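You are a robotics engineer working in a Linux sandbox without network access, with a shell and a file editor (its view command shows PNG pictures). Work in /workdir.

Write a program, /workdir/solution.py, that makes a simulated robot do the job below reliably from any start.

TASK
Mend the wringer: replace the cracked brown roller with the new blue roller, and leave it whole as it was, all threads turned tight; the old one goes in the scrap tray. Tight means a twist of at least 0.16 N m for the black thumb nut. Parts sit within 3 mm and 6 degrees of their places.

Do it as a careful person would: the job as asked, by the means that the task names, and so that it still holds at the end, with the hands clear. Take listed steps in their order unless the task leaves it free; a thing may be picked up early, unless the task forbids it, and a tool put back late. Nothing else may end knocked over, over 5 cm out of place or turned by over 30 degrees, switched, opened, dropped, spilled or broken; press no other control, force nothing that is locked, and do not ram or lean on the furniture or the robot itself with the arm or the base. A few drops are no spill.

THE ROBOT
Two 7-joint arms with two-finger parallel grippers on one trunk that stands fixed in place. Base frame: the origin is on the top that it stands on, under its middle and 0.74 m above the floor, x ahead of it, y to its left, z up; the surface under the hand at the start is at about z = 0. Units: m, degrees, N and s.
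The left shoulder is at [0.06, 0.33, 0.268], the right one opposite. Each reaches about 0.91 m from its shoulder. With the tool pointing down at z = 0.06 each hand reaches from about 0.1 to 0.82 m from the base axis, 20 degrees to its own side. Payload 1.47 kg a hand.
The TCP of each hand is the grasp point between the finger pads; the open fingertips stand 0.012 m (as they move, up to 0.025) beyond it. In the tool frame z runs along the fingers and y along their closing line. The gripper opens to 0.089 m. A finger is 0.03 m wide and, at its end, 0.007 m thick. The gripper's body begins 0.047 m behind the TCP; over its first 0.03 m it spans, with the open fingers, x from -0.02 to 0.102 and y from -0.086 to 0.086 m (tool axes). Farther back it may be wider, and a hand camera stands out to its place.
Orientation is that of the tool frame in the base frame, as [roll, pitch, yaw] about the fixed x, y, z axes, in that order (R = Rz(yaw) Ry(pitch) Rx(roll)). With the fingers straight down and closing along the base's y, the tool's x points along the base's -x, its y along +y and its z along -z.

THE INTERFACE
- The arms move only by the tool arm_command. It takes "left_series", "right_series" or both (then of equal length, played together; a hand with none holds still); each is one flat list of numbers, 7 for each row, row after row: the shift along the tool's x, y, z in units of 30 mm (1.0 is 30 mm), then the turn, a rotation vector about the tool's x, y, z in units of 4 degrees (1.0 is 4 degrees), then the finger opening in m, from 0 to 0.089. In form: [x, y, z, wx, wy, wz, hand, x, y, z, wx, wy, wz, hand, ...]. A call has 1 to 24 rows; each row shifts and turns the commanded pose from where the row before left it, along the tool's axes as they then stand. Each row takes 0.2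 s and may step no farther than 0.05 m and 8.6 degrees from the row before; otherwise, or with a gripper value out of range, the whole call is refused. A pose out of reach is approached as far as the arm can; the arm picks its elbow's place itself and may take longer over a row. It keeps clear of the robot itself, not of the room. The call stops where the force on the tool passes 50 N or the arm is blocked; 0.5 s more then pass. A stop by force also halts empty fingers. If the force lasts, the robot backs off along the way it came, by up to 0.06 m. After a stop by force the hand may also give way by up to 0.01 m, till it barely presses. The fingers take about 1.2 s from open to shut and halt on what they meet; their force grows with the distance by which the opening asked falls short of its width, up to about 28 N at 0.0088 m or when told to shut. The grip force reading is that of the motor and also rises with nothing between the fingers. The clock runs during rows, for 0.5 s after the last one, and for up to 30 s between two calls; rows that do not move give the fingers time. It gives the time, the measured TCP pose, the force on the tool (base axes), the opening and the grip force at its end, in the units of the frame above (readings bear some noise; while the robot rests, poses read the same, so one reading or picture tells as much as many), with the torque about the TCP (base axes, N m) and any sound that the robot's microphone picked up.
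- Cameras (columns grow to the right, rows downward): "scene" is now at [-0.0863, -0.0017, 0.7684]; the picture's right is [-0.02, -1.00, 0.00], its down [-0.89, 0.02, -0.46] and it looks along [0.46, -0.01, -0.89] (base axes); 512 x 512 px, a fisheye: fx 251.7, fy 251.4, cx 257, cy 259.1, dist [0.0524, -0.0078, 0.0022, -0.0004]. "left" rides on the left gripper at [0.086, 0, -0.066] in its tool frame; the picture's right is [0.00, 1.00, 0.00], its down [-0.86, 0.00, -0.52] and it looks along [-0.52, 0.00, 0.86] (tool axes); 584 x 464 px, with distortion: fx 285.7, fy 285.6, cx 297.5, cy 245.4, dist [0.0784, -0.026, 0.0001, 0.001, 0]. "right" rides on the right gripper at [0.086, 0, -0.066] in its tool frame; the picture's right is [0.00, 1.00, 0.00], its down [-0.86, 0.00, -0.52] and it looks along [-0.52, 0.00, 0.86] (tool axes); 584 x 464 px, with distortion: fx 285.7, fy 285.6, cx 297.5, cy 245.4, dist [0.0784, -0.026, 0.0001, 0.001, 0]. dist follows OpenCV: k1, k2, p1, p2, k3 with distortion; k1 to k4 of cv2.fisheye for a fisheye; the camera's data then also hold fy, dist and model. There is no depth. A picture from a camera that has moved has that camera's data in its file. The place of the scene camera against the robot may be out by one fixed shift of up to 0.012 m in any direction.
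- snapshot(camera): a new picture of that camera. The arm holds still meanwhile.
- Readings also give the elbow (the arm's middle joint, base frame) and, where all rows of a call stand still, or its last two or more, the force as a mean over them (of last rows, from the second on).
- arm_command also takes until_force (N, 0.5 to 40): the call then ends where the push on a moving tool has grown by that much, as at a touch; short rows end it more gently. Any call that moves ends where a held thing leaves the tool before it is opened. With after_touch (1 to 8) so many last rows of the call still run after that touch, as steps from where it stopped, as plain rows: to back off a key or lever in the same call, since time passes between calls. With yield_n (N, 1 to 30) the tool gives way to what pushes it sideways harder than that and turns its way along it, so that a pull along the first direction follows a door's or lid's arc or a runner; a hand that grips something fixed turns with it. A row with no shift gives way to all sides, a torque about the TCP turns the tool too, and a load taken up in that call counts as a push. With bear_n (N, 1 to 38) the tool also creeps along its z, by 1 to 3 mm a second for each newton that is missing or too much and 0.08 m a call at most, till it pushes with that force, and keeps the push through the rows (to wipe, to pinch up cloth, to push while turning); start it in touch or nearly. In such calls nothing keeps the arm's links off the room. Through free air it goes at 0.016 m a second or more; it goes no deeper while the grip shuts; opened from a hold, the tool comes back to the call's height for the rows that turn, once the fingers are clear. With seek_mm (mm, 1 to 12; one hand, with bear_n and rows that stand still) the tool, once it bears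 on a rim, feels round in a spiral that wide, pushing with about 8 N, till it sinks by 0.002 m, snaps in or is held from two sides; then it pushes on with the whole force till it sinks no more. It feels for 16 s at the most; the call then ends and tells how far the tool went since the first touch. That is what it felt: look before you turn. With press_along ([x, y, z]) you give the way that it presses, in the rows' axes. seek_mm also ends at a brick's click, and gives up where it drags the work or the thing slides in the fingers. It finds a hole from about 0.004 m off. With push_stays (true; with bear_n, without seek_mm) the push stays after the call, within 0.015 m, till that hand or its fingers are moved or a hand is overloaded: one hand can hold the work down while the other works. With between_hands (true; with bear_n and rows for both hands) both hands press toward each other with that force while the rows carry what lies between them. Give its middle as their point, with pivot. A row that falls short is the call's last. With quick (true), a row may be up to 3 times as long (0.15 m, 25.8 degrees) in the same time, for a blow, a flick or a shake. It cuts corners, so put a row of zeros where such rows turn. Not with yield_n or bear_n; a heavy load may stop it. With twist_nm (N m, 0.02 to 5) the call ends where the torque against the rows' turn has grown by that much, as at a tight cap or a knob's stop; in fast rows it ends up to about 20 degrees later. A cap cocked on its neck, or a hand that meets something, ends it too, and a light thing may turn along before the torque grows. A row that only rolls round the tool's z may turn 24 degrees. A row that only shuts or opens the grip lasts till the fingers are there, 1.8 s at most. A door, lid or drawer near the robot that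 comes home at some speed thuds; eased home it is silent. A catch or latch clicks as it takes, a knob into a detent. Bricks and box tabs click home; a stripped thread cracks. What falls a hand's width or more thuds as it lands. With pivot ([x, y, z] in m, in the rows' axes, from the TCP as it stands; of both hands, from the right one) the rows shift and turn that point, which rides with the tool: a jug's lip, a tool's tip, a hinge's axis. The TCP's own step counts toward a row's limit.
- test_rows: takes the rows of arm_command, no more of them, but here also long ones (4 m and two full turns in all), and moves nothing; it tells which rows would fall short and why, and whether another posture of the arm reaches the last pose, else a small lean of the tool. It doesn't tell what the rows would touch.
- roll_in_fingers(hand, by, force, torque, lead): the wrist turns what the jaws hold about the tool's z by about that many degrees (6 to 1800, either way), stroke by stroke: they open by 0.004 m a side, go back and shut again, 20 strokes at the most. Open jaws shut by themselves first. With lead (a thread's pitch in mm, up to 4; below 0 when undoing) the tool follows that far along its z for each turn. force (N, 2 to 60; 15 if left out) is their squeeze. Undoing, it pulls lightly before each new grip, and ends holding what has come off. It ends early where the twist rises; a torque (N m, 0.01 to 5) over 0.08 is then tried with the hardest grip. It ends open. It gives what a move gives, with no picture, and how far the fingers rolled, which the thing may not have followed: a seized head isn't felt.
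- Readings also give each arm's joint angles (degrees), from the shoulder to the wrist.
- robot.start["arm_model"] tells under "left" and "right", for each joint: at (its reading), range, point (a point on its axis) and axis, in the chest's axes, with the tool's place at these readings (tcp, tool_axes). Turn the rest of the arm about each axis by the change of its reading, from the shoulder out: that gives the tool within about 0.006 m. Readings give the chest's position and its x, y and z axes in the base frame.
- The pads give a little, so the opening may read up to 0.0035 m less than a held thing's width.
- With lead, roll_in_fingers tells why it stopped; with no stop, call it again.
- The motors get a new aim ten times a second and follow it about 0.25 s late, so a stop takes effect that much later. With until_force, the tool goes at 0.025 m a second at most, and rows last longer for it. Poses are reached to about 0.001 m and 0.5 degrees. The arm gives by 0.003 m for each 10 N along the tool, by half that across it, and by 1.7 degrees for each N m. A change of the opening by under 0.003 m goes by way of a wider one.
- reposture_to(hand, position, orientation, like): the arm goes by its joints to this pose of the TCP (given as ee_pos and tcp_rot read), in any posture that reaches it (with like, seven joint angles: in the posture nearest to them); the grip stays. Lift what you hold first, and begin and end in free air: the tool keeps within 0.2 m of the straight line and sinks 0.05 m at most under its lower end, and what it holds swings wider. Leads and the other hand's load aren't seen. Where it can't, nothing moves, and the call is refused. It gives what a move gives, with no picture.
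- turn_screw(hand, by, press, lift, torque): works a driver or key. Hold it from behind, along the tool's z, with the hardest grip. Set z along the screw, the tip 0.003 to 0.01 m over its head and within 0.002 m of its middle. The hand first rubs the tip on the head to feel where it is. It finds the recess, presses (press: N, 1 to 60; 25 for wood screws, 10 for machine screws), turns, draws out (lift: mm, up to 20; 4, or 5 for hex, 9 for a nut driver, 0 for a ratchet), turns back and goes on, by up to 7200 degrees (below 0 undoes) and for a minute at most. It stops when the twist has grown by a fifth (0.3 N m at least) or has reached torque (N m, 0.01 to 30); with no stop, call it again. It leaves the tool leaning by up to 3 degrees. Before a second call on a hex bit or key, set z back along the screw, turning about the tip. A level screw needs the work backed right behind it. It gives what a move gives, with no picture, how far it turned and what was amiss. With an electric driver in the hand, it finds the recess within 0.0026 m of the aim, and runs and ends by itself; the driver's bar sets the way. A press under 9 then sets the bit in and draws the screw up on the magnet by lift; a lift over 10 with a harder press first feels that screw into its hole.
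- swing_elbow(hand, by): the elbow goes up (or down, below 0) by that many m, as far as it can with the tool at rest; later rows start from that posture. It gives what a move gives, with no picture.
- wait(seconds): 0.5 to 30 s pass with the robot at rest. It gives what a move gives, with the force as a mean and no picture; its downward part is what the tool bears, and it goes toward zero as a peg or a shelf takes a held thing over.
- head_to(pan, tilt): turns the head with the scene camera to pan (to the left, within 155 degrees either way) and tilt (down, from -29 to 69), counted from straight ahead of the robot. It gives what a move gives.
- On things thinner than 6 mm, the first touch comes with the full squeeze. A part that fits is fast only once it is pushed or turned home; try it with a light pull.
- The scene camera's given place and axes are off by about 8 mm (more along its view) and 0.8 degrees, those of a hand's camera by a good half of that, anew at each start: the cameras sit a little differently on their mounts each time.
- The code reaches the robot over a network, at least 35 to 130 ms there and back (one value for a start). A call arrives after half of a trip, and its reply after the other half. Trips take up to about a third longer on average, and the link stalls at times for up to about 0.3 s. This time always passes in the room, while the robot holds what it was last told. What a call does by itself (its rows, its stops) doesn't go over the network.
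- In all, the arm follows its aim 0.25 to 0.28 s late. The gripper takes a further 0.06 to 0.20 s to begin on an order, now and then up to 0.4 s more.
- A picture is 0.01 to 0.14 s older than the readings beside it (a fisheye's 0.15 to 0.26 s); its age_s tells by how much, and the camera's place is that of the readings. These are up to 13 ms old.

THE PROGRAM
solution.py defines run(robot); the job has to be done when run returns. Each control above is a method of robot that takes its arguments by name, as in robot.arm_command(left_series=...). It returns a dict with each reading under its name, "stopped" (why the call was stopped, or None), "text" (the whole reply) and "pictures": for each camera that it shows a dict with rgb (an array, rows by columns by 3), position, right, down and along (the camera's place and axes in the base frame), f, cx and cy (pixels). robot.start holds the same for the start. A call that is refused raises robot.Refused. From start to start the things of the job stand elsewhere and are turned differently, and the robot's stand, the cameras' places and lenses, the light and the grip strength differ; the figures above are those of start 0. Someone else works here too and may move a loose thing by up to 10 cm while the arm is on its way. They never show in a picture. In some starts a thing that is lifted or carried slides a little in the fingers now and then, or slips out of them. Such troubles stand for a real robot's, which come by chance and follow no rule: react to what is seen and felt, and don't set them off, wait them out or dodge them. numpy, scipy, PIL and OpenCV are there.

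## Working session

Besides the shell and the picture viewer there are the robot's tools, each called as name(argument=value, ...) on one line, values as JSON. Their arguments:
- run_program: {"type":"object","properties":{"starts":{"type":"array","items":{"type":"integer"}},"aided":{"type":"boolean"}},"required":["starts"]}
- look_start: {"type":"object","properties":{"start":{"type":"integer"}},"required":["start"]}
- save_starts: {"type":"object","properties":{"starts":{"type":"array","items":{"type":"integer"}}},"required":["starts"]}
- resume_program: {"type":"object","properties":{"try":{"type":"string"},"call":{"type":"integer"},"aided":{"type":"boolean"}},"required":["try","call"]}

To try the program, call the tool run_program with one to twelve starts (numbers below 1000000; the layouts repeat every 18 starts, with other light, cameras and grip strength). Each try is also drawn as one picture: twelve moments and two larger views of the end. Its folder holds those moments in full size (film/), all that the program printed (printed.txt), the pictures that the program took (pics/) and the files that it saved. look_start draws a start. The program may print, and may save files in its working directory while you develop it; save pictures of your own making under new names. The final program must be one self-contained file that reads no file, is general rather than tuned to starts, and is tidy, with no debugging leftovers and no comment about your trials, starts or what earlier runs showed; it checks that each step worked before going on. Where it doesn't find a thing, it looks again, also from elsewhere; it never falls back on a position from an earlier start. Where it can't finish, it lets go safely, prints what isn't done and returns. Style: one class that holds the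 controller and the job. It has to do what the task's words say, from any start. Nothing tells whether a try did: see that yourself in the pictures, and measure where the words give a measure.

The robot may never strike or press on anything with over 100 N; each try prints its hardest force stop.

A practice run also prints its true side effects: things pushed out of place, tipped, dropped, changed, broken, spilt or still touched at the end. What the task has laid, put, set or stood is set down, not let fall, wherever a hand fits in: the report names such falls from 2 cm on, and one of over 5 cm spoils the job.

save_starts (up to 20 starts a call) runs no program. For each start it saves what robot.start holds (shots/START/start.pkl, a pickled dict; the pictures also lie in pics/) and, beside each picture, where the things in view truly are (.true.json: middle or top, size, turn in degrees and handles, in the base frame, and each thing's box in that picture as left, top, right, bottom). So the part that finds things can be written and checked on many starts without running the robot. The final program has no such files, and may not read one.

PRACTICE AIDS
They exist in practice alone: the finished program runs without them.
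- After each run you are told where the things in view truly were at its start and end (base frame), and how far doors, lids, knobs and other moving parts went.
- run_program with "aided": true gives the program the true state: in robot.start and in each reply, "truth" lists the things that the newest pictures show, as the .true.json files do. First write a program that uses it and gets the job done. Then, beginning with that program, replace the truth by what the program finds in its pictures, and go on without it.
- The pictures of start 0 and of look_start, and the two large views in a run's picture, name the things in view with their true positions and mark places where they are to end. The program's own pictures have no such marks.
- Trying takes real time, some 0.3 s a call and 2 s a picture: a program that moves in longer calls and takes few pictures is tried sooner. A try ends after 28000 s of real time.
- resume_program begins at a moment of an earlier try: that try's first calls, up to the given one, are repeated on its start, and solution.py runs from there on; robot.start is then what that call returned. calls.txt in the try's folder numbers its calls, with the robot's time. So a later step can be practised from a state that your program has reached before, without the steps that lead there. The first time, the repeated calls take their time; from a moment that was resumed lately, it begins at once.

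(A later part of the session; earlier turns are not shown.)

```bash
cd /workdir && cat dev/p5.py
```

```text
    # ---- finding things

    def survey(self, farther=0.0):
        """Pictures of the whole table from both hands and from the head."""
        views = []
        for hand in HANDS:
            self.stow(hand)
            self.grip(hand, OPEN)
        for hand in HANDS:
            for outward, radius in ((-10, 0.33), (-50, 0.33), (95, 0.25), (40, 0.28)):
                if self.swing(hand, self.lookout(hand, outward, radius + farther)):
                    views.append(self.look(hand))
            self.stow(hand)
        self.state = self.robot.head_to(pan=0, tilt=60)
        return views + [self.look('scene')]

    def find_things(self):
        views = self.survey()
        for name in ('wringer', 'tray', 'new roller'):
            pose, score = self.match(views, name, TABLE_MIDDLE, 0.85, 0.006)
            note('found', name, fmt(pose), round(score, 2))
            if score < 0.4:
                views = self.survey(0.08) + views
                pose, score = self.match(views, name, TABLE_MIDDLE, 0.85, 0.006)
            if score < 0.3:
                raise RuntimeError(f'the {name} is not to be seen')
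            self.poses[name] = pose
        views = [view for view in views if view['camera'] in HANDS]
        ends = [self.poses['wringer'] @ turn('z', yaw) for yaw in (0, 180)]
        self.poses['wringer'] = max(ends, key=lambda frame: self.handle_score(views, frame))
        self.chart(views)
        self.fill_wringer()
        middle = (self.poses['wringer'] + self.poses['new roller'])[:2, 3] / 2
        self.hands = sorted(HANDS, key=lambda hand: np.linalg.norm(middle - self.shoulder(hand)))

    def handle_score(self, views, frame):
        """How well the views agree on a wooden crank handle at the frame's far end."""
        points = placed(frame, grid((0.19, -0.06), 0.004, (31, 9), 0.128))
        (wood, seen), (table, _) = self.votes(views, 'wood', points), self.votes(views, 'table', points)
        return ((wood - table).mean(1) / np.maximum(seen.mean(1), 2)).max()

    def fill_wringer(self):
        self.seated = set(SEATS) - {'new roller', 'near spring', 'far spring'}
        self.poses.update({name: self.poses['wringer'] @ SEATS[name] for name in self.seated})

    def seat(self, name):
        """Where a part comes to rest when it is put in; for a nut that is the tip of its rod."""
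        return self.poses['wringer'] @ SEATS[name] @ shift(z=THREAD * (kind_of(name) == 'nut'))

    def circle(self, hand, pose, distance):
        """Pictures of a nut on its rod from round about."""
        def aim(heading, lean):
            return shift(*pose[:3, 3]) @ shift(z=0.0135) @ downward(azimuth + heading, lean) @ shift(z=-distance)

        views, azimuth = [], self.azimuth(hand, pose[:3, 3])
        self.travel(hand, aim(0, 0))
        for heading, lean in ((-135, 0), (-45, 25), (45, 0), (135, 25)):
            self.move(hand, aim(heading, lean))
            views.append(self.look(hand))
        return views

    def measure_rod(self, hand, name):
        """The place of a nut on its rod; the first one also tells how the hand's camera sits."""
        nut, pose, slack = MODELS['nut'], self.poses[name], (0.01, 0.01, 0.001, 0, 0, 0)
        for _ in range(3):
            views = self.circle(hand, pose, 0.13)
            guesses = [pose @ shift(*offset) for offset in box((0, -0.012, 0.012), (0, -0.012, 0.012, -0.024, 0.024), (0,))]
            pose = max((self.fit(views, nut, guess, slack, (16, 10, 7))[0] for guess in guesses),
                       key=lambda guess: self.agreement(views, nut.solids, nut.colour, guess))
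            note('rod guess', name, fmt(pose))
            mount_slack = None if hand in self.calibrated else MOUNT_SLACK
            pose, _ = self.fit(views, nut, pose, slack, (20, 16, 10, 5, 3, 3), mount_slack)
            views += self.circle(hand, pose, 0.05)
            pose, support = self.fit(views, nut, pose, slack, (10, 5, 3, 3), mount_slack)
            note('rod', name, fmt(pose), round(support, 2))
            if support > 0.6:
                self.calibrated.add(hand)
                return pose[:2, 3]
        raise RuntimeError(f'the {name} is not to be seen on the wringer')

    def measure_wringer(self):
        rods = {name: self.measure_rod(self.hands[0], name) for name in ('far nut', 'near nut')}
        span = rods['far nut'] - rods['near nut']
        if abs(np.linalg.norm(span) - 2 * ROD_SPAN) > 0.004:
            raise RuntimeError('the nuts are not where the wringer has its rods')
        self.poses['wringer'] = shift(*(rods['near nut'] + span / 2)) @ turn('z', bearing_of(span))
        note('wringer', fmt(self.poses['wringer']), np.linalg.norm(span))
        self.fill_wringer()

    def confirm(self, views, name, pose):
        """Whether the pictures show a thing at a pose."""
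        seen, support = self.fit(views, self.part(name), pose)
        distance, degrees = gap(seen, pose)
        note('confirm', name, fmt(seen), round(support, 2), round(1000 * distance, 1), round(degrees, 1))
        return support > 0.4 and distance < (0.006 if views[0]['camera'] in self.calibrated else 0.014) and degrees < 7

    def recognise(self, views, name, place):
        """Whether the thing lies at a place; if so, its pose and its way of resting are noted."""
        last, fits, views = bearing_of(self.poses.get(name, place)[:3, 0]), [], self.singled_out(views, name)
        levels = (0.0,) if name == 'tray' or self.on_table(place, 0.015) else (0.0, 0.004, 0.01)
        for kind in [kind for kind in MODELS if kind_of(kind) == kind_of(name)] if is_small(name) else [name]:
            part = MODELS[kind]
            yaws = np.arange(0, part.period or 1, 30) if is_small(name) else [wrap(2 * (bearing_of(place[:3, 0]) - last)) / 2]
            for yaw, level, along in itertools.product(yaws, levels, part.doubt):
                pose, support = self.fit(views, part, shift(*place[:2, 3], level) @ turn('z', last + yaw) @ shift(along))
                cover = max(self.agreement(views, part.outlined + more, part.colour, pose) for more in ([], part.hiding))
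                fits.append((support + cover - 5 * level, support, cover, kind, pose))
        score, support, _, kind, pose = max(fits, key=first)
        note('recognise', name, fmt(place), [(fit[3], fmt(fit[4]), round(fit[1], 2), round(fit[2], 2)) for fit in [max(fits, key=first)] + sorted([f for f in fits if f[3] != kind], key=first)[-1:]])
        if support < 0.3 or score < 1.1:
            return False
        if views[0]['camera'] not in self.calibrated:
            pose, _ = self.fit(views, MODELS[kind], pose, mount_slack=MOUNT_SLACK)
        self.poses[name], self.models[name] = pose, MODELS[kind]
        self.set_ground(pose[:3, 3], pose[2, 3])
        return True

    def whereabouts(self, name, last):
        """Yields places where a loose thing may lie: its last one, then others near that, then all over the table."""
        views, tried = [], []
        yield last
        for centre, reach, count in ((last, 0.2, 2), (self.poses['wringer'], 0.68, 4), (last, 0.35, 4)):
            views += self.survey() if reach > 0.5 else self.round_about(last, 0.25, 20)
            for _ in range(count):
                place, score = self.match(views, name, centre[:3, 3], reach, avoid=tried)
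                note('search', name, reach, fmt(place), round(score, 2))
                if score > 0.2:
                    tried.append(place[:3, 3])
                    yield place

    def locate(self, name, last=None):
        """Finds a loose thing and measures its pose. Returns the pictures that show it."""
        for place in self.whereabouts(name, self.poses[name] if last is None else last):
            for reach in (0.11, 0.03):
                views, aim = self.round_about(place, self.part(name).overhead), place
                place, score = self.match(views, name, aim[:3, 3], reach, 0.002 if is_small(name) else 0.004)
                note('match', name, fmt(place), round(score, 2))
                if score < 0.15 or gap(place, aim)[0] < 0.035:
                    break
            if score >= 0.15 and self.recognise(views, name, place):
                return views
        raise RuntimeError(f'the {name} is not to be found')

    def check_spring(self, views, name):
        """Looks for a bearing's spring if the pictures show the bearing without it."""
        spring, pose = name.replace('bearing', 'spring'), self.poses[name]
        if spring not in self.poses:
            note('steel', name, round(self.steel_share(views, self.part(name), pose), 2))
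        if spring not in self.poses and self.steel_share(views, self.part(name), pose) < 0.25:
            self.locate(spring, at_height(pose, 0.0))

    def review(self, name):
        """Finds a part that has fallen, and the loose parts round it, which it may have knocked."""
        views = {name: self.locate(name)}
        for other in sorted(set(self.poses) - self.seated - {name, 'wringer', 'tray'}):
            with contextlib.suppress(RuntimeError):
                if gap(self.poses[other], self.poses[name])[0] < (0.1 if is_small(name) else 0.25):
                    views[other] = self.locate(other)
        for part in views:
            with contextlib.suppress(RuntimeError):
                self.check_spring(views[part], part)

    # ---- handling parts

    def holding(self, hand):
        return self.width(hand) > self.opening[hand] + 0.006

    def squeeze(self, hand, name):
        part = self.part(name)
        self.grip(hand, 0.0 if part.loose else part.width - 0.014)
        return self.holding(hand) and (part.loose or abs(self.width(hand) - part.width) < 0.004)

    def let_go(self, hand, name):
        self.grip(hand, self.part(name).opening)
        self.held = None
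        self.move(hand, *retreat(self.tool(hand)), step=0.015)

    def choose(self, name, targets):
        """A hand and its plan for taking a part to one of the targets, or else to a handier place.

        The last value tells whether the plan ends at a target."""
        for final in (True, False):
            if not final and is_small(name) and name not in self.seated:
                self.models[name] = loosely(self.part(name))
            places = targets if final or not targets else self.parking(name, targets[0][1])
            for hand in self.hands if places else ():
                farthest = max(np.linalg.norm(pose[:2, 3] - self.shoulder(hand)) for pose in (self.poses[name], places[0][1]))
                if farthest < 0.8 and (hand in self.calibrated or not in_wringer(places[0][1])):
                    if np.linalg.norm((self.tool(hand) - self.poses[name])[:2, 3]) > 0.06 or self.tool(hand)[2, 3] > 0.4:
                        self.hover(hand, self.poses[name][:3, 3], 0.12)
                    self.opening[hand] = self.part(name).opening
                    plan = self.plan(hand, name, places)
                    if plan:
                        return hand, plan, final
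        raise RuntimeError(f'no hand can move the {name}')

    def close_in(self, hand, name, pick):
        """Brings the fingers round a part and grips it; False if it has gone or is badly held."""
        clear, hover = retreat(pick)
        if self.travel(hand, hover):
            if name not in self.seated and not self.confirm([self.look(hand)], name, self.poses[name]):
                self.misses.append(pick)
                return False
            self.settle(hand, hover, 0.001)
            stopped = self.move(hand, clear, shift(z=0.002) @ pick, step=0.005, until_force=6)
            if not stopped and self.settle(hand, pick) and self.squeeze(hand, name):
                self.held = hand, name, inv(self.tool(hand)) @ self.gripped(hand, name)
                return True
            note('missed', name, stopped, self.width(hand))
            self.let_go(hand, name)
        self.misses.append(pick)
        return False

    def gripped(self, hand, name):
        """Where a part lies once the fingers have centred and squared it."""
        tool, part, pose = self.tool(hand), self.part(name), self.poses[name]
        across = tool[:3, 1]
        pose = shift(*across * (across @ (tool[:3, 3] - placed(pose, [0, 0, part.z])))) @ pose
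        if part.period and not part.loose:
            pose = pose @ turn('z', (bearing_of(across) - bearing_of(pose[:3, 0]) + 45) % 90 - 45)
        return pose

    def carry(self, hand, name, put):
        """Lifts the held part and brings it over the tool pose `put`; False if that did not work out."""
        path = self.haul(hand, name, self.tool(hand), put, self.held[2])
        if not path:
            return False
        if name in self.seated and self.move(hand, path[0], step=0.005, until_force=20) and self.holding(hand):
            raise RuntimeError(f'the {name} sticks in the wringer')
        self.seated.discard(name)
        if self.holding(hand):
            self.move(hand, *path, step=0.025, angle=6)
        return self.holding(hand) and gap(self.tool(hand), path[-1])[0] < 0.008

    def set_down(self, hand, name, put, target):
        """Lowers the held part till it touches and lets go; False if it is lost or does not meet the table."""
        self.settle(hand, shift(z=0.02) @ put, 0.0015)
        for _ in range(2):
            touched = self.move(hand, shift(z=-0.006) @ put, step=0.003, until_force=2.5)
            height = (self.tool(hand) - put)[2, 3]
            if height < 0.009:
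                break
        note('set down', name, round(1000 * height, 1), bool(self.state['stopped']))
        if not self.holding(hand):
            return False
        if height > 0.009 or not touched:
            self.set_ground(target[:3, 3], LOW)
            return False
        self.poses[name] = shift(*(self.tool(hand) - put)[:2, 3]) @ target
        self.let_go(hand, name)
        return True

    def sag(self, hand, name):
        """How far the held part has slid down in the fingers."""
        pose = self.tool(hand) @ self.held[2]
        seen, support = self.fit([self.look(hand)], self.part(name), pose, (0, 0, 0.004, 0, 0, 0))
        note('sag', name, fmt(pose), fmt(seen), round(support, 2))
        return np.clip((pose - seen)[2, 3], -0.006, 0.006) if support > 0.4 else 0.0

    def lower(self, hand, aim, entry):
        """Lowers a held part toward the tool pose `aim`, in short steps as long as one end may catch and tilt it."""
        def tilting():
            return self.tool(hand)[:3, 1] @ self.state[hand + '_ft_torque']

        free = tilting()
        for height in np.arange(entry + 0.006, entry / 2, -0.005):
            stopped = self.move(hand, self.steadied(hand, shift(z=height) @ aim), step=0.002, until_force=8)
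            if stopped or abs(tilting() - free) > 0.3:
                note('caught', bool(stopped), round(tilting() - free, 2))
                return
        for force in (3, 8):
            self.move(hand, self.steadied(hand, shift(z=-0.007) @ aim), step=0.003, until_force=force)
            if (self.tool(hand) - aim)[2, 3] < 0.0015:
                return

    def askew(self, hand, name, has_caught):
        """Whether a held bearing has slid too far in the fingers to go into its slot."""
        if kind_of(name) != 'bearing':
            return False
        pixels = self.brass_shift(self.look(hand), self.tool(hand) @ self.held[2])
        note('askew', name, pixels)
        return has_caught if pixels is None else pixels > 8

    def fit_in(self, hand, name, put):
        """Lowers a held part onto its rods or into its slots, feeling round where it catches."""
        entry, fingers = ENTRY[kind_of(name)], turn('z', bearing_of(put[:3, 1]) - 90)
        if kind_of(name) == 'nut':
            put = shift(z=self.sag(hand, name)) @ put
        for offset in SEARCH:
            aim = shift(*fingers[:3, :2] @ offset) @ put
            self.settle(hand, shift(z=entry + 0.012) @ aim, 0.0008)
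            if not self.holding(hand) or self.askew(hand, name, offset.any()):
                return False
            self.lower(hand, aim, entry)
            height = (self.tool(hand) - put)[2, 3]
            note('fit in', name, np.round(offset, 4), round(1000 * height, 1), np.round(1000 * (self.tool(hand) - aim)[:2, 3], 1))
            if not self.holding(hand) or height < min(0.007, entry / 2):
                return self.holding(hand)
        return False

    def dropped(self, hand, name):
        """Notes that a part has left the fingers, and looks whether it lies in its seat or where else."""
        note('DROPPED', name, fmt(self.tool(hand)))
        pose, seat = self.tool(hand) @ self.held[2], self.seat(name)
        self.held, self.poses[name] = None, pose
        self.grip(hand, self.part(name).opening)
        self.move(hand, *retreat(self.tool(hand)))
        if np.linalg.norm((pose - seat)[:2, 3]) < 0.02 and in_wringer(pose):
            seat = min(self.seats_for(name), key=lambda option: gap(option[1], pose)[1])[1]
            if self.confirm(self.round_about(seat, self.part(name).overhead), name, seat):
                self.poses[name] = seat
                self.seated.add(name)
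                return
        below = shift(*pose[:2, 3]) @ turn('z', bearing_of(pose[:3, 0]))
        place, score = self.match(self.round_about(below, 0.25, 20), name, below[:3, 3], 0.2)
        self.poses[name] = shift(*(place - below)[:3, 3] * (score > 0.3)) @ below
        self.review(name)

    def deliver(self, hand, name, put, target):
        """Takes the held part to its target; False if it ends up elsewhere."""
        if self.carry(hand, name, put):
            if not in_wringer(target) and self.set_down(hand, name, put, target):
                return True
            if in_wringer(target) and self.fit_in(hand, name, put):
                self.poses[name] = target
                self.seated.add(name)
                if kind_of(name) != 'nut':
                    self.let_go(hand, name)
                return True
        self.lay_aside(hand, name)
        return in_wringer(target) and name in self.seated

    def lay_aside(self, hand, name):
        """Parks the part that a hand holds, or looks for it if it has left the fingers."""
        for _ in range(4):
            if not self.holding(hand):
                return self.dropped(hand, name)
            self.poses[name] = self.tool(hand) @ self.held[2]
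            plan = self.plan(hand, name, self.parking(name))
            if not plan:
                self.move(hand, shift(z=0.03) @ self.tool(hand), step=0.005, until_force=10)
            elif self.carry(hand, name, plan[1]) and self.set_down(hand, name, *plan[1:]):
                return None
        return self.put_down(hand, name)

    def put_down(self, hand, name):
        """Lowers the held part straight down till something bears it, and lets go."""
        self.move(hand, at_height(self.tool(hand), 0.015), step=0.004, until_force=3)
        pose = self.tool(hand) @ self.held[2]
        self.poses[name] = shift(*pose[:2, 3]) @ turn('z', bearing_of(pose[:3, 0]))
        self.let_go(hand, name)

    def attempt(self, name, targets):
        """Takes a part to one of the (cost, pose) that `targets(name)` lists; False if it has not got there yet.

        A toppled part is only turned up, and one that lies awkwardly is only brought to a handier place."""
        if name not in self.seated:
            self.locate(name)
        toppled = self.part(name).turns_to
        hand, (pick, put, target), final = self.choose(name, self.parking(name) if toppled else targets(name))
        goal = put @ inv(pick) @ self.poses[name]
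        note('plan', name, hand, final, fmt(pick), np.round(pick[:3, 2], 2), fmt(put), np.round(put[:3, 2], 2))
        moved = self.close_in(hand, name, pick) and self.deliver(hand, name, goal @ inv(self.held[2]), target)
        return moved and final and not toppled

    def transfer(self, name, targets):
        if not any(self.attempt(name, targets) for _ in range(20)):
            raise RuntimeError(f'the {name} does not get to its place')

    def park(self, name):
        if not any(self.on_table(self.poses[name]) or self.attempt(name, self.parking) for _ in range(8)):
            raise RuntimeError(f'the {name} does not get out of the wringer')

    # ---- the nuts

    def on_rod(self, hand, name, rise, heading):
        """Tool pose for a nut that stands `rise` above the bar; the heading counts from the arm's azimuth."""
        place = placed(self.poses['wringer'], SEATS[name][:3, 3])
        return shift(*place) @ shift(z=NUT_GRIP + rise) @ downward(self.azimuth(hand, place) + heading)

    def roll_to(self, hand, heading, pitch=0.0, **options):
        now = self.heading(hand, self.tool(hand))
        count = int(abs(now - heading) / 23.9) + 1
        step = (now - heading) / count
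        return self.send(hand, [[0, 0, pitch * step / 360 / 0.03, 0, 0, step / 4, self.opening[hand]]] * count, **options)

    def comes_off(self, hand):
        start = self.tool(hand)
        if not self.move(hand, shift(z=0.007) @ start, step=0.002, until_force=4) or not self.holding(hand):
            return True
        self.move(hand, start)
        return False

    def grasp_nut(self, hand, name, rise, heading):
        """Takes a new grip on a nut that is on its rod."""
        aim = self.on_rod(hand, name, rise, heading)
        if gap(self.tool(hand), aim)[0] < 0.012:
            self.grip(hand, 0.042)
            self.roll_to(hand, heading)
        else:
            self.opening[hand] = MODELS['nut'].opening
            if (not self.travel(hand, self.on_rod(hand, name, rise + 0.03, 0)) or self.roll_to(hand, heading)
                    or self.move(hand, aim, step=0.005, until_force=8)):
                raise RuntimeError(f'the fingers do not get round the {name}')
        self.settle(hand, aim, 0.001)
        return self.squeeze(hand, name)

    def recentre(self, name, grips):
        """Corrects what the cameras tell by the tool poses at which the fingers were shut on a nut on its rod."""
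        rod = placed(self.poses['wringer'], SEATS[name][:3, 3])
        misses = [tool[:2, 1] @ (placed(tool, [0, 0, NUT_GRIP - MODELS['nut'].z]) - rod)[:2] for tool in grips]
        change = shift(*np.linalg.lstsq([tool[:2, 1] for tool in grips], misses, rcond=0.1)[0])
        self.correction = change @ self.correction
        self.poses = {thing: change @ pose for thing, pose in self.poses.items()}
        note('recentre', fmt(change), fmt(self.poses['wringer']))

    def unscrew(self, name):
        hand, grips = self.hands[0], []
        for stroke in range(20):
            rise = min(stroke * PITCH * STROKE / 360, THREAD)
            if not self.grasp_nut(hand, name, rise, -STROKE / 2):
                raise RuntimeError(f'the {name} is not between the fingers')
            start = self.tool(hand)
            self.roll_to(hand, STROKE / 2, PITCH)
            if rise < THREAD / 2:
                grips += [start, self.tool(hand)]
            elif self.comes_off(hand):
                self.recentre(name, grips)
                self.held = hand, name, inv(shift(z=NUT_GRIP) @ downward())
                self.seated.discard(name)
                self.lay_aside(hand, name)
                return self.park(name)
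        raise RuntimeError(f'the {name} does not come off')

    def run_down(self, hand, name):
        """Turns a nut from the tip of its rod down the thread; True if it meets the bar."""
        for stroke in range(14):
            rise = max(THREAD - stroke * PITCH * STROKE / 360, 0)
            if (stroke or not self.held) and not self.grasp_nut(hand, name, rise, STROKE / 2):
                break
            if self.roll_to(hand, -STROKE / 2, PITCH, twist_nm=0.12):
                return rise < THREAD / 2
        return False

    def tighten(self, hand):
        for _ in range(4):
            self.state = self.robot.roll_in_fingers(hand=hand, by=360, force=30, torque=TWIST, lead=1000 * PITCH)
            note('tight', self.state['stopped'], self.state.get('fingers rolled'))
            if 'rose to the torque' in (self.state['stopped'] or ''):
                return True
        return False

    def screw_on(self, name):
        hand, home = self.hands[0], self.poses['wringer'] @ SEATS[name]
        for _ in range(4):
            self.transfer(name, self.seats_for)
            tight = self.run_down(hand, name) and self.tighten(hand)
            self.let_go(hand, name)
            pose, support = self.fit(self.circle(hand, home, 0.05), MODELS['nut'], home, (0.003, 0.003, 0.006, 0, 0, 0))
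            note('nut at', tight, fmt(pose), support)
            self.poses[name] = pose
            if support < 0.5:
                self.seated.discard(name)
                self.poses[name] = at_height(home, 0.0)
            elif tight and gap(pose, home)[0] < 0.0025:
                return
            else:
                self.unscrew(name)
        raise RuntimeError(f'the {name} does not get tight')

    # ---- the job

    def seats_for(self, name):
        return [(0.0, self.seat(name)), (1.0, self.seat(name) @ turn('z', 180))]

    def in_tray(self, name):
        self.locate('tray')
        return [(0.0, self.poses['tray'] @ shift(z=0.004) @ turn('z', yaw)) for yaw in (0, 180)]

    def lies_in_tray(self, name):
        if name in self.seated:
            return False
        if not self.recognise(self.locate('tray'), name, self.poses[name]):
            self.locate(name)
        ends = placed(inv(self.poses['tray']) @ self.poses[name], [[-0.118, 0, 0], [0.118, 0, 0]])
        note('in tray', np.round(ends, 3).tolist())
        return np.all(np.abs(ends[:, :2]) < [0.14, 0.05])

    def scrap(self, name):
        """Sees to it that a roller lies in the tray. One that falls into it is set down anew if a hand can get at it."""
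        for _ in range(4):
            if self.lies_in_tray(name):
                return
            try:
                self.transfer(name, self.in_tray)
            except RuntimeError:
                if not self.lies_in_tray(name):
                    raise
        raise RuntimeError(f'the {name} does not stay in the tray')

    def put_in(self, name):
        """Puts a part in its seat and looks at it there; a bearing that has lost its spring gets it back."""
        self.transfer(name, self.seats_for)
        views = self.round_about(self.poses[name], self.part(name).overhead)
        self.confirm(views, name, self.poses[name])
        self.check_spring(views, name)
        spring = name.replace('bearing', 'spring')
        if spring in self.poses and spring not in self.seated:
            self.put_in(spring)

    def withdraw(self):
        if self.held:
            hand, name, _ = self.held
            if name in self.seated or not self.holding(hand):
                self.let_go(hand, name)
            else:
                self.put_down(hand, name)
        for hand in HANDS:
            self.stow(hand)

    def mend(self):
        steps = [('take off', self.unscrew, ('far nut', 'near nut')),
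                 ('lift out', self.park, ('bar', 'far bearing', 'near bearing')),
                 ('scrap', self.scrap, ('old roller',)),
                 ('put in', self.put_in, ('new roller', 'near bearing', 'far bearing', 'bar')),
                 ('screw on', self.screw_on, ('near nut', 'far nut')),
                 ('check', self.scrap, ('old roller',))]
        to_do = [(verb, action, name) for verb, action, names in steps for name in names]
        try:
            self.find_things()
            self.measure_wringer()
            while to_do:
                _, action, name = to_do[0]
                action(name)
                to_do.pop(0)
        except (RuntimeError, ValueError, self.robot.Refused) as trouble:
            note(__import__('traceback').format_exc())
            print(f'Stopped, as {trouble}. Not done:', ', '.join(f'{verb} the {name}' for verb, _, name in to_do))
        self.withdraw()
```

```bash
cd /workdir && cat dev/p1.py dev/p1b.py
```

```text
"""Replaces the cracked roller of a table wringer with the new one."""
import contextlib
import functools
import itertools
import operator
from types import SimpleNamespace

import cv2
import numpy as np
from scipy.ndimage import maximum_filter1d
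from scipy.spatial.transform import Rotation

HANDS = ('left', 'right')
OPEN = 0.089
inv, first = np.linalg.inv, operator.itemgetter(0)


def shift(x=0.0, y=0.0, z=0.0):
    pose = np.eye(4)
    pose[:3, 3] = x, y, z
    return pose


def spin(vector):
    pose = np.eye(4)
    pose[:3, :3] = cv2.Rodrigues(np.asarray(vector, float))[0]
    return pose


def turn(axis, degrees):
    return spin(np.radians(degrees) * np.eye(3)['xyz'.index(axis)])


def turn_vector(pose):
    return Rotation.from_matrix(pose[:3, :3]).as_rotvec()


def placed(pose, points):
    return np.asarray(points, float) @ pose[:3, :3].T + pose[:3, 3]


def at_height(pose, z):
    return shift(z=z - pose[2, 3]) @ pose


def gap(a, b):
    """Distance (m) and angle (degrees) between two poses."""
    return np.linalg.norm(a[:3, 3] - b[:3, 3]), np.degrees(np.linalg.norm(turn_vector(inv(a) @ b)))


def bearing_of(vector):
    return np.degrees(np.arctan2(vector[1], vector[0]))


def wrap(degrees):
    return (degrees + 180) % 360 - 180


def downward(heading=0.0, lean=0.0, roll=0.0):
    """Tool pointing down, its camera toward `heading`; `lean` tips the fingers that way."""
    return turn('z', heading) @ turn('x', 180 + roll) @ turn('y', lean)


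def retreat(tool):
    """Two tool poses that lead open fingers up from a part, at first within the plane between them."""
    clear = shift(*0.03 * (np.eye(3)[2] - tool[2, 1] * tool[:3, 1])) @ tool
    return clear, shift(z=0.025) @ clear


def box(xs, ys, zs):
    return np.array(list(itertools.product(xs, ys, zs)), float)


def cylinder(radius, ends, axis='z', sides=32):
    angles = np.arange(sides) * 2 * np.pi / sides
    points = np.array([[radius * np.cos(a), radius * np.sin(a), e] for e in ends for a in angles])
    return np.roll(points, 1, axis=1) if axis == 'x' else points


def lattice(solids, spacing=0.014):
    """Points that fill the solids' bounding boxes."""
    return np.concatenate([
        box(*(np.linspace(low, high, int((high - low) / spacing) + 2) for low, high in zip(s.min(0), s.max(0))))
        for s in solids])


def tip_reach(opening):
    """How far the fingertips stand beyond the TCP."""
    return np.sqrt(0.055 ** 2 - (opening / 2 - 0.009) ** 2) - 0.0299


def finger_solids(opening):
    tip, inner = tip_reach(opening), opening / 2
    sections = [(0.015, 0.008, tip - 0.02, tip), (0.016, 0.017, tip - 0.044, tip - 0.02),
                (0.02, 0.04, -0.06, tip - 0.044)]
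    return [box((-half, half), (side * inner, side * (inner + thick)), (back, front))
            for side in (1, -1) for half, thick, back, front in sections]


@functools.lru_cache
def gripper_points(opening):
    body = [box((-0.04, 0.04), (-0.075, 0.075), (-0.09, -0.047)), box((-0.05, 0.05), (-0.052, 0.052), (-0.3, -0.09)),
            box((0.03, 0.104), (-0.024, 0.024), (-0.1, -0.045))]
    return np.concatenate([lattice(finger_solids(opening), 0.008), lattice(body, 0.02)])


# Sizes of the parts (m). A thing's frame stands under its middle, x along the wringer's axis.
ROD_SPAN, CHEEK_SPAN = 0.15, 0.105
PITCH, THREAD, NUT_GRIP = 0.00125, 0.009, 0.028
RUBBER = np.concatenate([cylinder(0.02, (-0.072, 0.072), 'x'), cylinder(0.018, (-0.074, 0.074), 'x')]) + [0, 0, 0.02]
RODS = [cylinder(0.004, (0.0, 0.2015)) + [x, 0, 0] for x in (-ROD_SPAN, ROD_SPAN)]
CHEEKS = [box((x - 0.007, x + 0.007), (-half, half), (0.0, top))
          for x in (-CHEEK_SPAN, CHEEK_SPAN) for half, top in ((0.042, 0.09), (0.024, 0.128))]
BASE = [box((-0.168, 0.168), (-0.05, 0.05), (0.0, 0.01)), box((-0.1, 0.1), (-0.02, 0.02), (0.0, 0.08)),
        box((0.07, 0.1), (-0.05, 0.05), (0.0, 0.08))]
CRANK = [box((0.115, 0.165), (-0.05, 0.05), (0.0, 0.085)), box((0.165, 0.24), (-0.05, 0.05), (0.0, 0.14))]
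BLOCK = [*(box((0.008 * side, 0.0117 * side), (-0.0115, 0.0115), (0.004, 0.028)) for side in (1, -1)),
         box((-0.008, 0.008), (-0.007, 0.007), (0.0, 0.028)), cylinder(0.004, (0.028, 0.0415), sides=12)]
TRAY = [box((-0.14, 0.14), (-0.055, 0.055), (0.0, 0.004)),
        *(box((-0.14, 0.14), (0.053 * side, 0.055 * side), (0.0, 0.03)) for side in (1, -1)),
        *(box((0.138 * side, 0.14 * side), (-0.055, 0.055), (0.0, 0.03)) for side in (1, -1))]
SPRING = cylinder(0.009, (0.0, 0.03), sides=24)
SPRING_SEAT = shift(z=0.028)

# Where the parts sit in the wringer, whose x points to the crank, and how far above that they enter it.
SEATS = {'near nut': shift(-ROD_SPAN, 0, 0.1865), 'far nut': shift(ROD_SPAN, 0, 0.1865), 'bar': shift(z=0.166),
         'near spring': shift(-CHEEK_SPAN, 0, 0.136), 'far spring': shift(CHEEK_SPAN, 0, 0.136),
         'near bearing': shift(-CHEEK_SPAN, 0, 0.108), 'far bearing': shift(CHEEK_SPAN, 0, 0.108),
         'old roller': shift(z=0.082), 'new roller': shift(z=0.082)}
ENTRY = {'nut': 0.006, 'bar': 0.0355, 'spring': 0.014, 'bearing': 0.019, 'roller': 0.034}
# Offsets along and across the fingers at which a part is tried where it catches.
SEARCH = 0.001 * np.array([(0, 0), (1.2, 0), (-1.2, 0), (0, 0.9), (0, -0.9), (2.4, 0), (-2.4, 0),
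                           (1.2, 0.9), (-1.2, -0.9), (1.2, -0.9), (-1.2, 0.9), (3.6, 0), (-3.6, 0)])

MAP_CORNER, MAP_CELL, MAP_SHAPE = np.array([-0.35, -0.95]), 0.005, (400, 260)
TABLE_MIDDLE, TABLE_COLOUR = np.array([0.2, 0.0]), np.float32([160, 150, 118])
LOW, TALL, WALL, LEAFLET_SLOPE = 0.025, 0.29, 0.6, 2.8
MOUNT_SLACK = (0.004, 0.004, 0.004, 0.4, 0.4, 0.4)
STROKE, TWIST = 300.0, 0.25
TURN_LEANS = (-15.0, 60.0)


def patch(length, width, z, x=0.0):
    return box((x - length / 2, x + length / 2), (-width / 2, width / 2), (z,))


def model(solids, pattern, colour=None, mix=None, **details):
    """What the program knows about a kind of thing in one way of resting.

    solids: its convex pieces; pattern: (colour, flat region, weight) as seen from above; mix: the blend of
    redness, blueness and brightness in which its outline stands out; outlined and hiding: the pieces that make
    this outline and those that may cover it; period: the turn after which it looks the same (0 if round);
    overhead: the height from which it is looked at; doubt: how far along itself its pattern may mislead.
    For gripping: the height z and width of the grip, the opening beforehand, how far the fingertips may reach
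    beyond the grip and that lie off the middle, and the hand's headings, leans and rolls."""
    usual = dict(outlined=solids, hiding=[], period=180, offsets=(0,), headings=(0, 180), leans=(0,), rolls=(0,),
                 overhead=0.08, doubt=(0,), turns_to=None, loose=False)
    return SimpleNamespace(solids=solids, pattern=pattern, colour=colour, mix=mix, **{**usual, **details})


def toppled(kind, z, turning, **details):
    """The model of a small part that rests another way up, with its grip at height z."""
    upright = vars(MODELS[kind])
    rest = shift(z=z) @ turning @ shift(z=-upright['z'])
    moved = {key: [placed(rest, solid) for solid in upright[key]] for key in ('solids', 'outlined', 'hiding')}
    return SimpleNamespace(**{**upright, **moved, 'z': z, 'rest': rest, 'period': 360, 'turns_to': kind, **details})


def loosely(part):
    """The model of a small part that is just to be fetched out of a corner, however it comes to lie in the fingers."""
    grips = dict(opening=0.052, headings=range(0, 360, 15), leans=(0, -25), depths=(part.z - 0.0075, part.z - 0.012))
    return SimpleNamespace(**{**vars(part), **grips, 'turns_to': None, 'loose': True})


def spot(colour, size, z, weight):
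    return [(colour, patch(size, size, z), weight), (colour, patch(0.065, 0.065, z), -weight)]


ROLLER = dict(solids=[RUBBER, cylinder(0.009, (-0.118, 0.118), 'x') + [0, 0, 0.02]], outlined=[RUBBER], z=0.02,
              width=0.04, opening=0.056, depths=(0.017, 0.008, 0.003), offsets=(0, 0.015, -0.015, 0.03, -0.03),
              leans=(0, 15, 30), rolls=(0, 8, -8, 16, -16, 26, -26), overhead=0.12)
ROUND = dict(period=0, headings=range(0, 360, 15))
MODELS = {
    'wringer': model([*BASE, *CHEEKS, *RODS, *CRANK],
                     [('wood', patch(0.25, 0.024, 0.186), 0.3), ('green', patch(0.32, 0.09, 0.01), 0.3),
                      ('dark', patch(0.02, 0.02, 0.2, ROD_SPAN), 0.2), ('dark', patch(0.02, 0.02, 0.2, -ROD_SPAN), 0.2)]),
    'tray': model(TRAY, [('grey', patch(0.27, 0.1, 0.015), 2.2), ('grey', patch(0.33, 0.16, 0.015), -2.2)],
                  'grey', (0, 2, -0.5), outlined=[np.concatenate(TRAY)], overhead=0.2, doubt=(0, 0.014, -0.014)),
    'new roller': model(pattern=[('blue', patch(0.15, 0.04, 0.02), 1.0)], colour='blue', mix=(-1, 1, 0), **ROLLER),
    'old roller': model(pattern=[('wood', patch(0.15, 0.04, 0.02), 1.6), ('wood', patch(0.21, 0.075, 0.02), -1.6)],
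                        colour='wood', mix=(2, -1, 0), **ROLLER),
    'bar': model([box((-0.168, 0.168), (-0.017, 0.017), (0.0, 0.02))],
                 [('wood', patch(0.336, 0.034, 0.015), 1.7), ('wood', patch(0.36, 0.08, 0.015), -1.7)], 'wood', (3, -1, 0.6),
                 overhead=0.2, z=0.01, width=0.034, opening=0.052, depths=(0.0078, 0.004, 0.0), offsets=(0, 0.025, -0.025),
                 leans=(0, 15, 30)),
    'nut': model([cylinder(0.0152, (0.006, 0.017)), cylinder(0.0095, (0.0, 0.006))], spot('dark', 0.024, 0.012, 1.3),
                 'dark', (0, 2, -0.5), z=0.0115, width=0.0304, opening=0.046, depths=(0.0093,), **ROUND),
    'bearing': model([*BLOCK, placed(SPRING_SEAT, SPRING)],
                     spot('brass', 0.026, 0.016, 1.6) + spot('metal', 0.026, 0.016, 0.6), 'metal', (1, -1.5, 0),
                     outlined=BLOCK, hiding=[placed(SPRING_SEAT, SPRING)],
                     z=0.015, width=0.024, opening=0.036, depths=(0.003,), headings=(90, -90), leans=(32,)),
    'spring': model([SPRING], spot('steel', 0.018, 0.012, 1.6), 'steel', (0, 5, -0.8),
                    outlined=[cylinder(0.008, (0.001, 0.029), sides=24)], z=0.015, width=0.018, opening=0.034, depths=(0.003,), **ROUND),
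}
MODELS['lying nut'] = toppled('nut', 0.0152, turn('y', 90))
MODELS['upturned nut'] = toppled('nut', 0.0055, turn('y', 180), turns_to='lying nut', period=0)
MODELS['lying bearing'] = toppled('bearing', 0.012, turn('y', 90))
MODELS['edgewise bearing'] = toppled('bearing', 0.012, turn('y', 90) @ turn('z', 90))
MODELS['lying spring'] = toppled('spring', 0.009, turn('y', 90), period=180, doubt=(0, 0.007, -0.007))


def kind_of(name):
    return name.split()[-1]


def is_small(name):
    return kind_of(name) in ('nut', 'bearing', 'spring')


def in_wringer(pose):
    return pose[2, 3] > 0.06


def as_held(part, grasp):
    """Tool poses in a part's frame, as (cost, pose), for setting it down with the present grasp."""
    return [(0.0, turn('z', yaw) @ inv(grasp)) for yaw in range(0, 360, 360 if part.period else 30)]


def effort(path):
    """Cost of carrying a part along a way: short and low is best."""
    places = np.array(path)[:, :3, 3]
    return 10 * np.linalg.norm(np.diff(places, axis=0), axis=1) @ (places[1:, 2] + places[:-1, 2]) + 12 * places[:, 2].max()


def holds(part):
    """Ways to hold a part, each as two lists of (cost, tool pose in its frame): for taking it and for setting
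    it down. A round part may be set down turned about its axis, and a toppled one is turned up on the way."""
    def tools(cost, z, headings, lean, rolls, offset, inward):
        back = shift(inward[0], 0, inward[1] - tip_reach(part.width))
        return [(cost + abs(roll) / 60, turn('z', heading) @ shift(offset, 0, z) @ downward(0, lean, roll) @ back)
                for heading in headings for roll in rolls]

    if part.turns_to:
        leans, heights = np.radians(TURN_LEANS), np.array([part.z, MODELS[part.turns_to].z])
        inward = np.linalg.solve(np.transpose([-np.sin(leans), np.cos(leans)]), heights - 0.0025 - 0.015 * abs(np.sin(leans)))
        headings = range(0, 360, part.period or 15), range(0, 360, 30)
        return [[tools(0, z, heading, lean, (0,), 0, inward) for z, heading, lean in zip(heights, headings, TURN_LEANS)]]
    ways = []
    for lean, depth, offset in itertools.product(part.leans, part.depths, part.offsets):
        cost = abs(lean - part.leans[0]) / 60 + (part.depths[0] - depth) / 0.016 + (offset / 0.025) ** 2
        poses = tools(cost, part.z, part.headings, lean, part.rolls, offset, (0, depth))
        ways += [(poses, poses)] if len(poses) > 2 else [([pose], [pose]) for pose in poses]
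    return ways


def log_colours(rgb):
    red, green, blue = np.moveaxis(np.log(rgb + 10), -1, 0)
    return np.stack([red - green, blue - green, green], -1)


def tones(rgb, usual):
    """Redness, blueness and brightness of each pixel against the table top, whose colour is near `usual`."""
    rgb, table = cv2.GaussianBlur(rgb.astype(np.float32), (0, 0), 0.9), usual
    pixels = rgb[::3, ::3].reshape(-1, 3)
    for reach in (0.07, 0.05, 0.04):
        apart = np.abs(log_colours(pixels) - log_colours(table))
        near = (apart[:, :2] < [reach, 1.5 * reach]).all(1) & (pixels[:, 1] > 0.55 * usual[1])
        if near.mean() > 0.03:
            table = np.median(pixels[near], axis=0)
    return log_colours(rgb * TABLE_COLOUR / table) - log_colours(TABLE_COLOUR)


def closed(mask, size=5):
    return cv2.morphologyEx(np.uint8(mask), cv2.MORPH_CLOSE, np.ones((size, size), np.uint8)) > 0


def colour_mask(image, colour):
    red, blue, light = image[..., 0], image[..., 1], image[..., 2]
    redder, bluer = red + 0.13 * light, blue - 0.2 * light
    neutral = (bluer > 0.08) & (blue > 0.02) & (blue < 0.33) & (red > -0.18) & (red < 0.08)
    brass = (red - blue > 0.4) & (blue < -0.15)
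    return {
        'table': lambda: (np.abs(redder) < 0.04) & (np.abs(bluer) < 0.06) & (light > -1.0),
        'wood': lambda: (redder > 0.06) & (bluer < -0.02) & (light > -1.0),
        'brass': lambda: brass,
        'steel': lambda: closed(neutral & (light > -0.8)),
        'metal': lambda: closed(brass | neutral),
        'green': lambda: (red < -0.2) & (blue < 0.2),
        'blue': lambda: (red < -0.25) & (blue > 0.33),
        'grey': lambda: neutral,
        'dark': lambda: (neutral & (light < -0.45)) | ((light < -1.25) & (red > -0.15)),
        'white': lambda: neutral & (light > -0.35),
    }[colour]()


def project(view, camera, points):
    """Pixels of points as `camera` sees them; NaN outside the lens's field."""
    x, y, z = np.moveaxis(placed(inv(camera), points), -1, 0)
    k, radius = view['dist'], np.hypot(x, y) + 1e-12
    off_axis = np.arctan2(radius, z)
    if view['model'] == 'fisheye':
        scale = off_axis * np.polyval([*k[3::-1], 1], off_axis ** 2) / radius
        u, v = x * scale, y * scale
    else:
        x, y = (np.tan(np.minimum(off_axis, 1.0)) * value / radius for value in (x, y))
        square = x * x + y * y
        scale = np.polyval([k[4], k[1], k[0], 1], square)
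        u = x * scale + 2 * k[2] * x * y + k[3] * (square + 2 * x * x)
        v = y * scale + 2 * k[3] * x * y + k[2] * (square + 2 * y * y)
    pixels = np.stack([view['cx'] + view['f'] * u, view['cy'] + view['fy'] * v], -1)
    return np.where((off_axis < 1.1)[..., None], pixels, np.nan)


def look_up(image, pixels):
    """Image values at an array (rows x columns x 2) of pixels; 0 outside."""
    pixels = np.nan_to_num(pixels, nan=-9.0).astype(np.float32)
    return cv2.remap(image.astype(np.float32), pixels, None, cv2.INTER_LINEAR)


def fill_hull(image, points, value):
    points = points[np.isfinite(points[:, 0])]
    if len(points) > 2:
        cv2.fillConvexPoly(image, cv2.convexHull(np.round(points * 16).astype(np.int32)), float(value), shift=4)
    return image


def largest_hull(mask):
    """The convex hull of a mask's largest blob, as a mask."""
    _, labels, sizes, _ = cv2.connectedComponentsWithStats(mask)
    blob = np.uint8(labels == 1 + sizes[1:, cv2.CC_STAT_AREA].argmax())
    return fill_hull(blob, cv2.findNonZero(blob)[:, 0], 1) > 0


def grid(origin, cell, shape, z):
    """Points of a level grid whose columns run along x and rows along y."""
    rows, columns = np.indices(shape)
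    return np.dstack([origin[0] + cell * columns, origin[1] + cell * rows, np.full(shape, z)])
```

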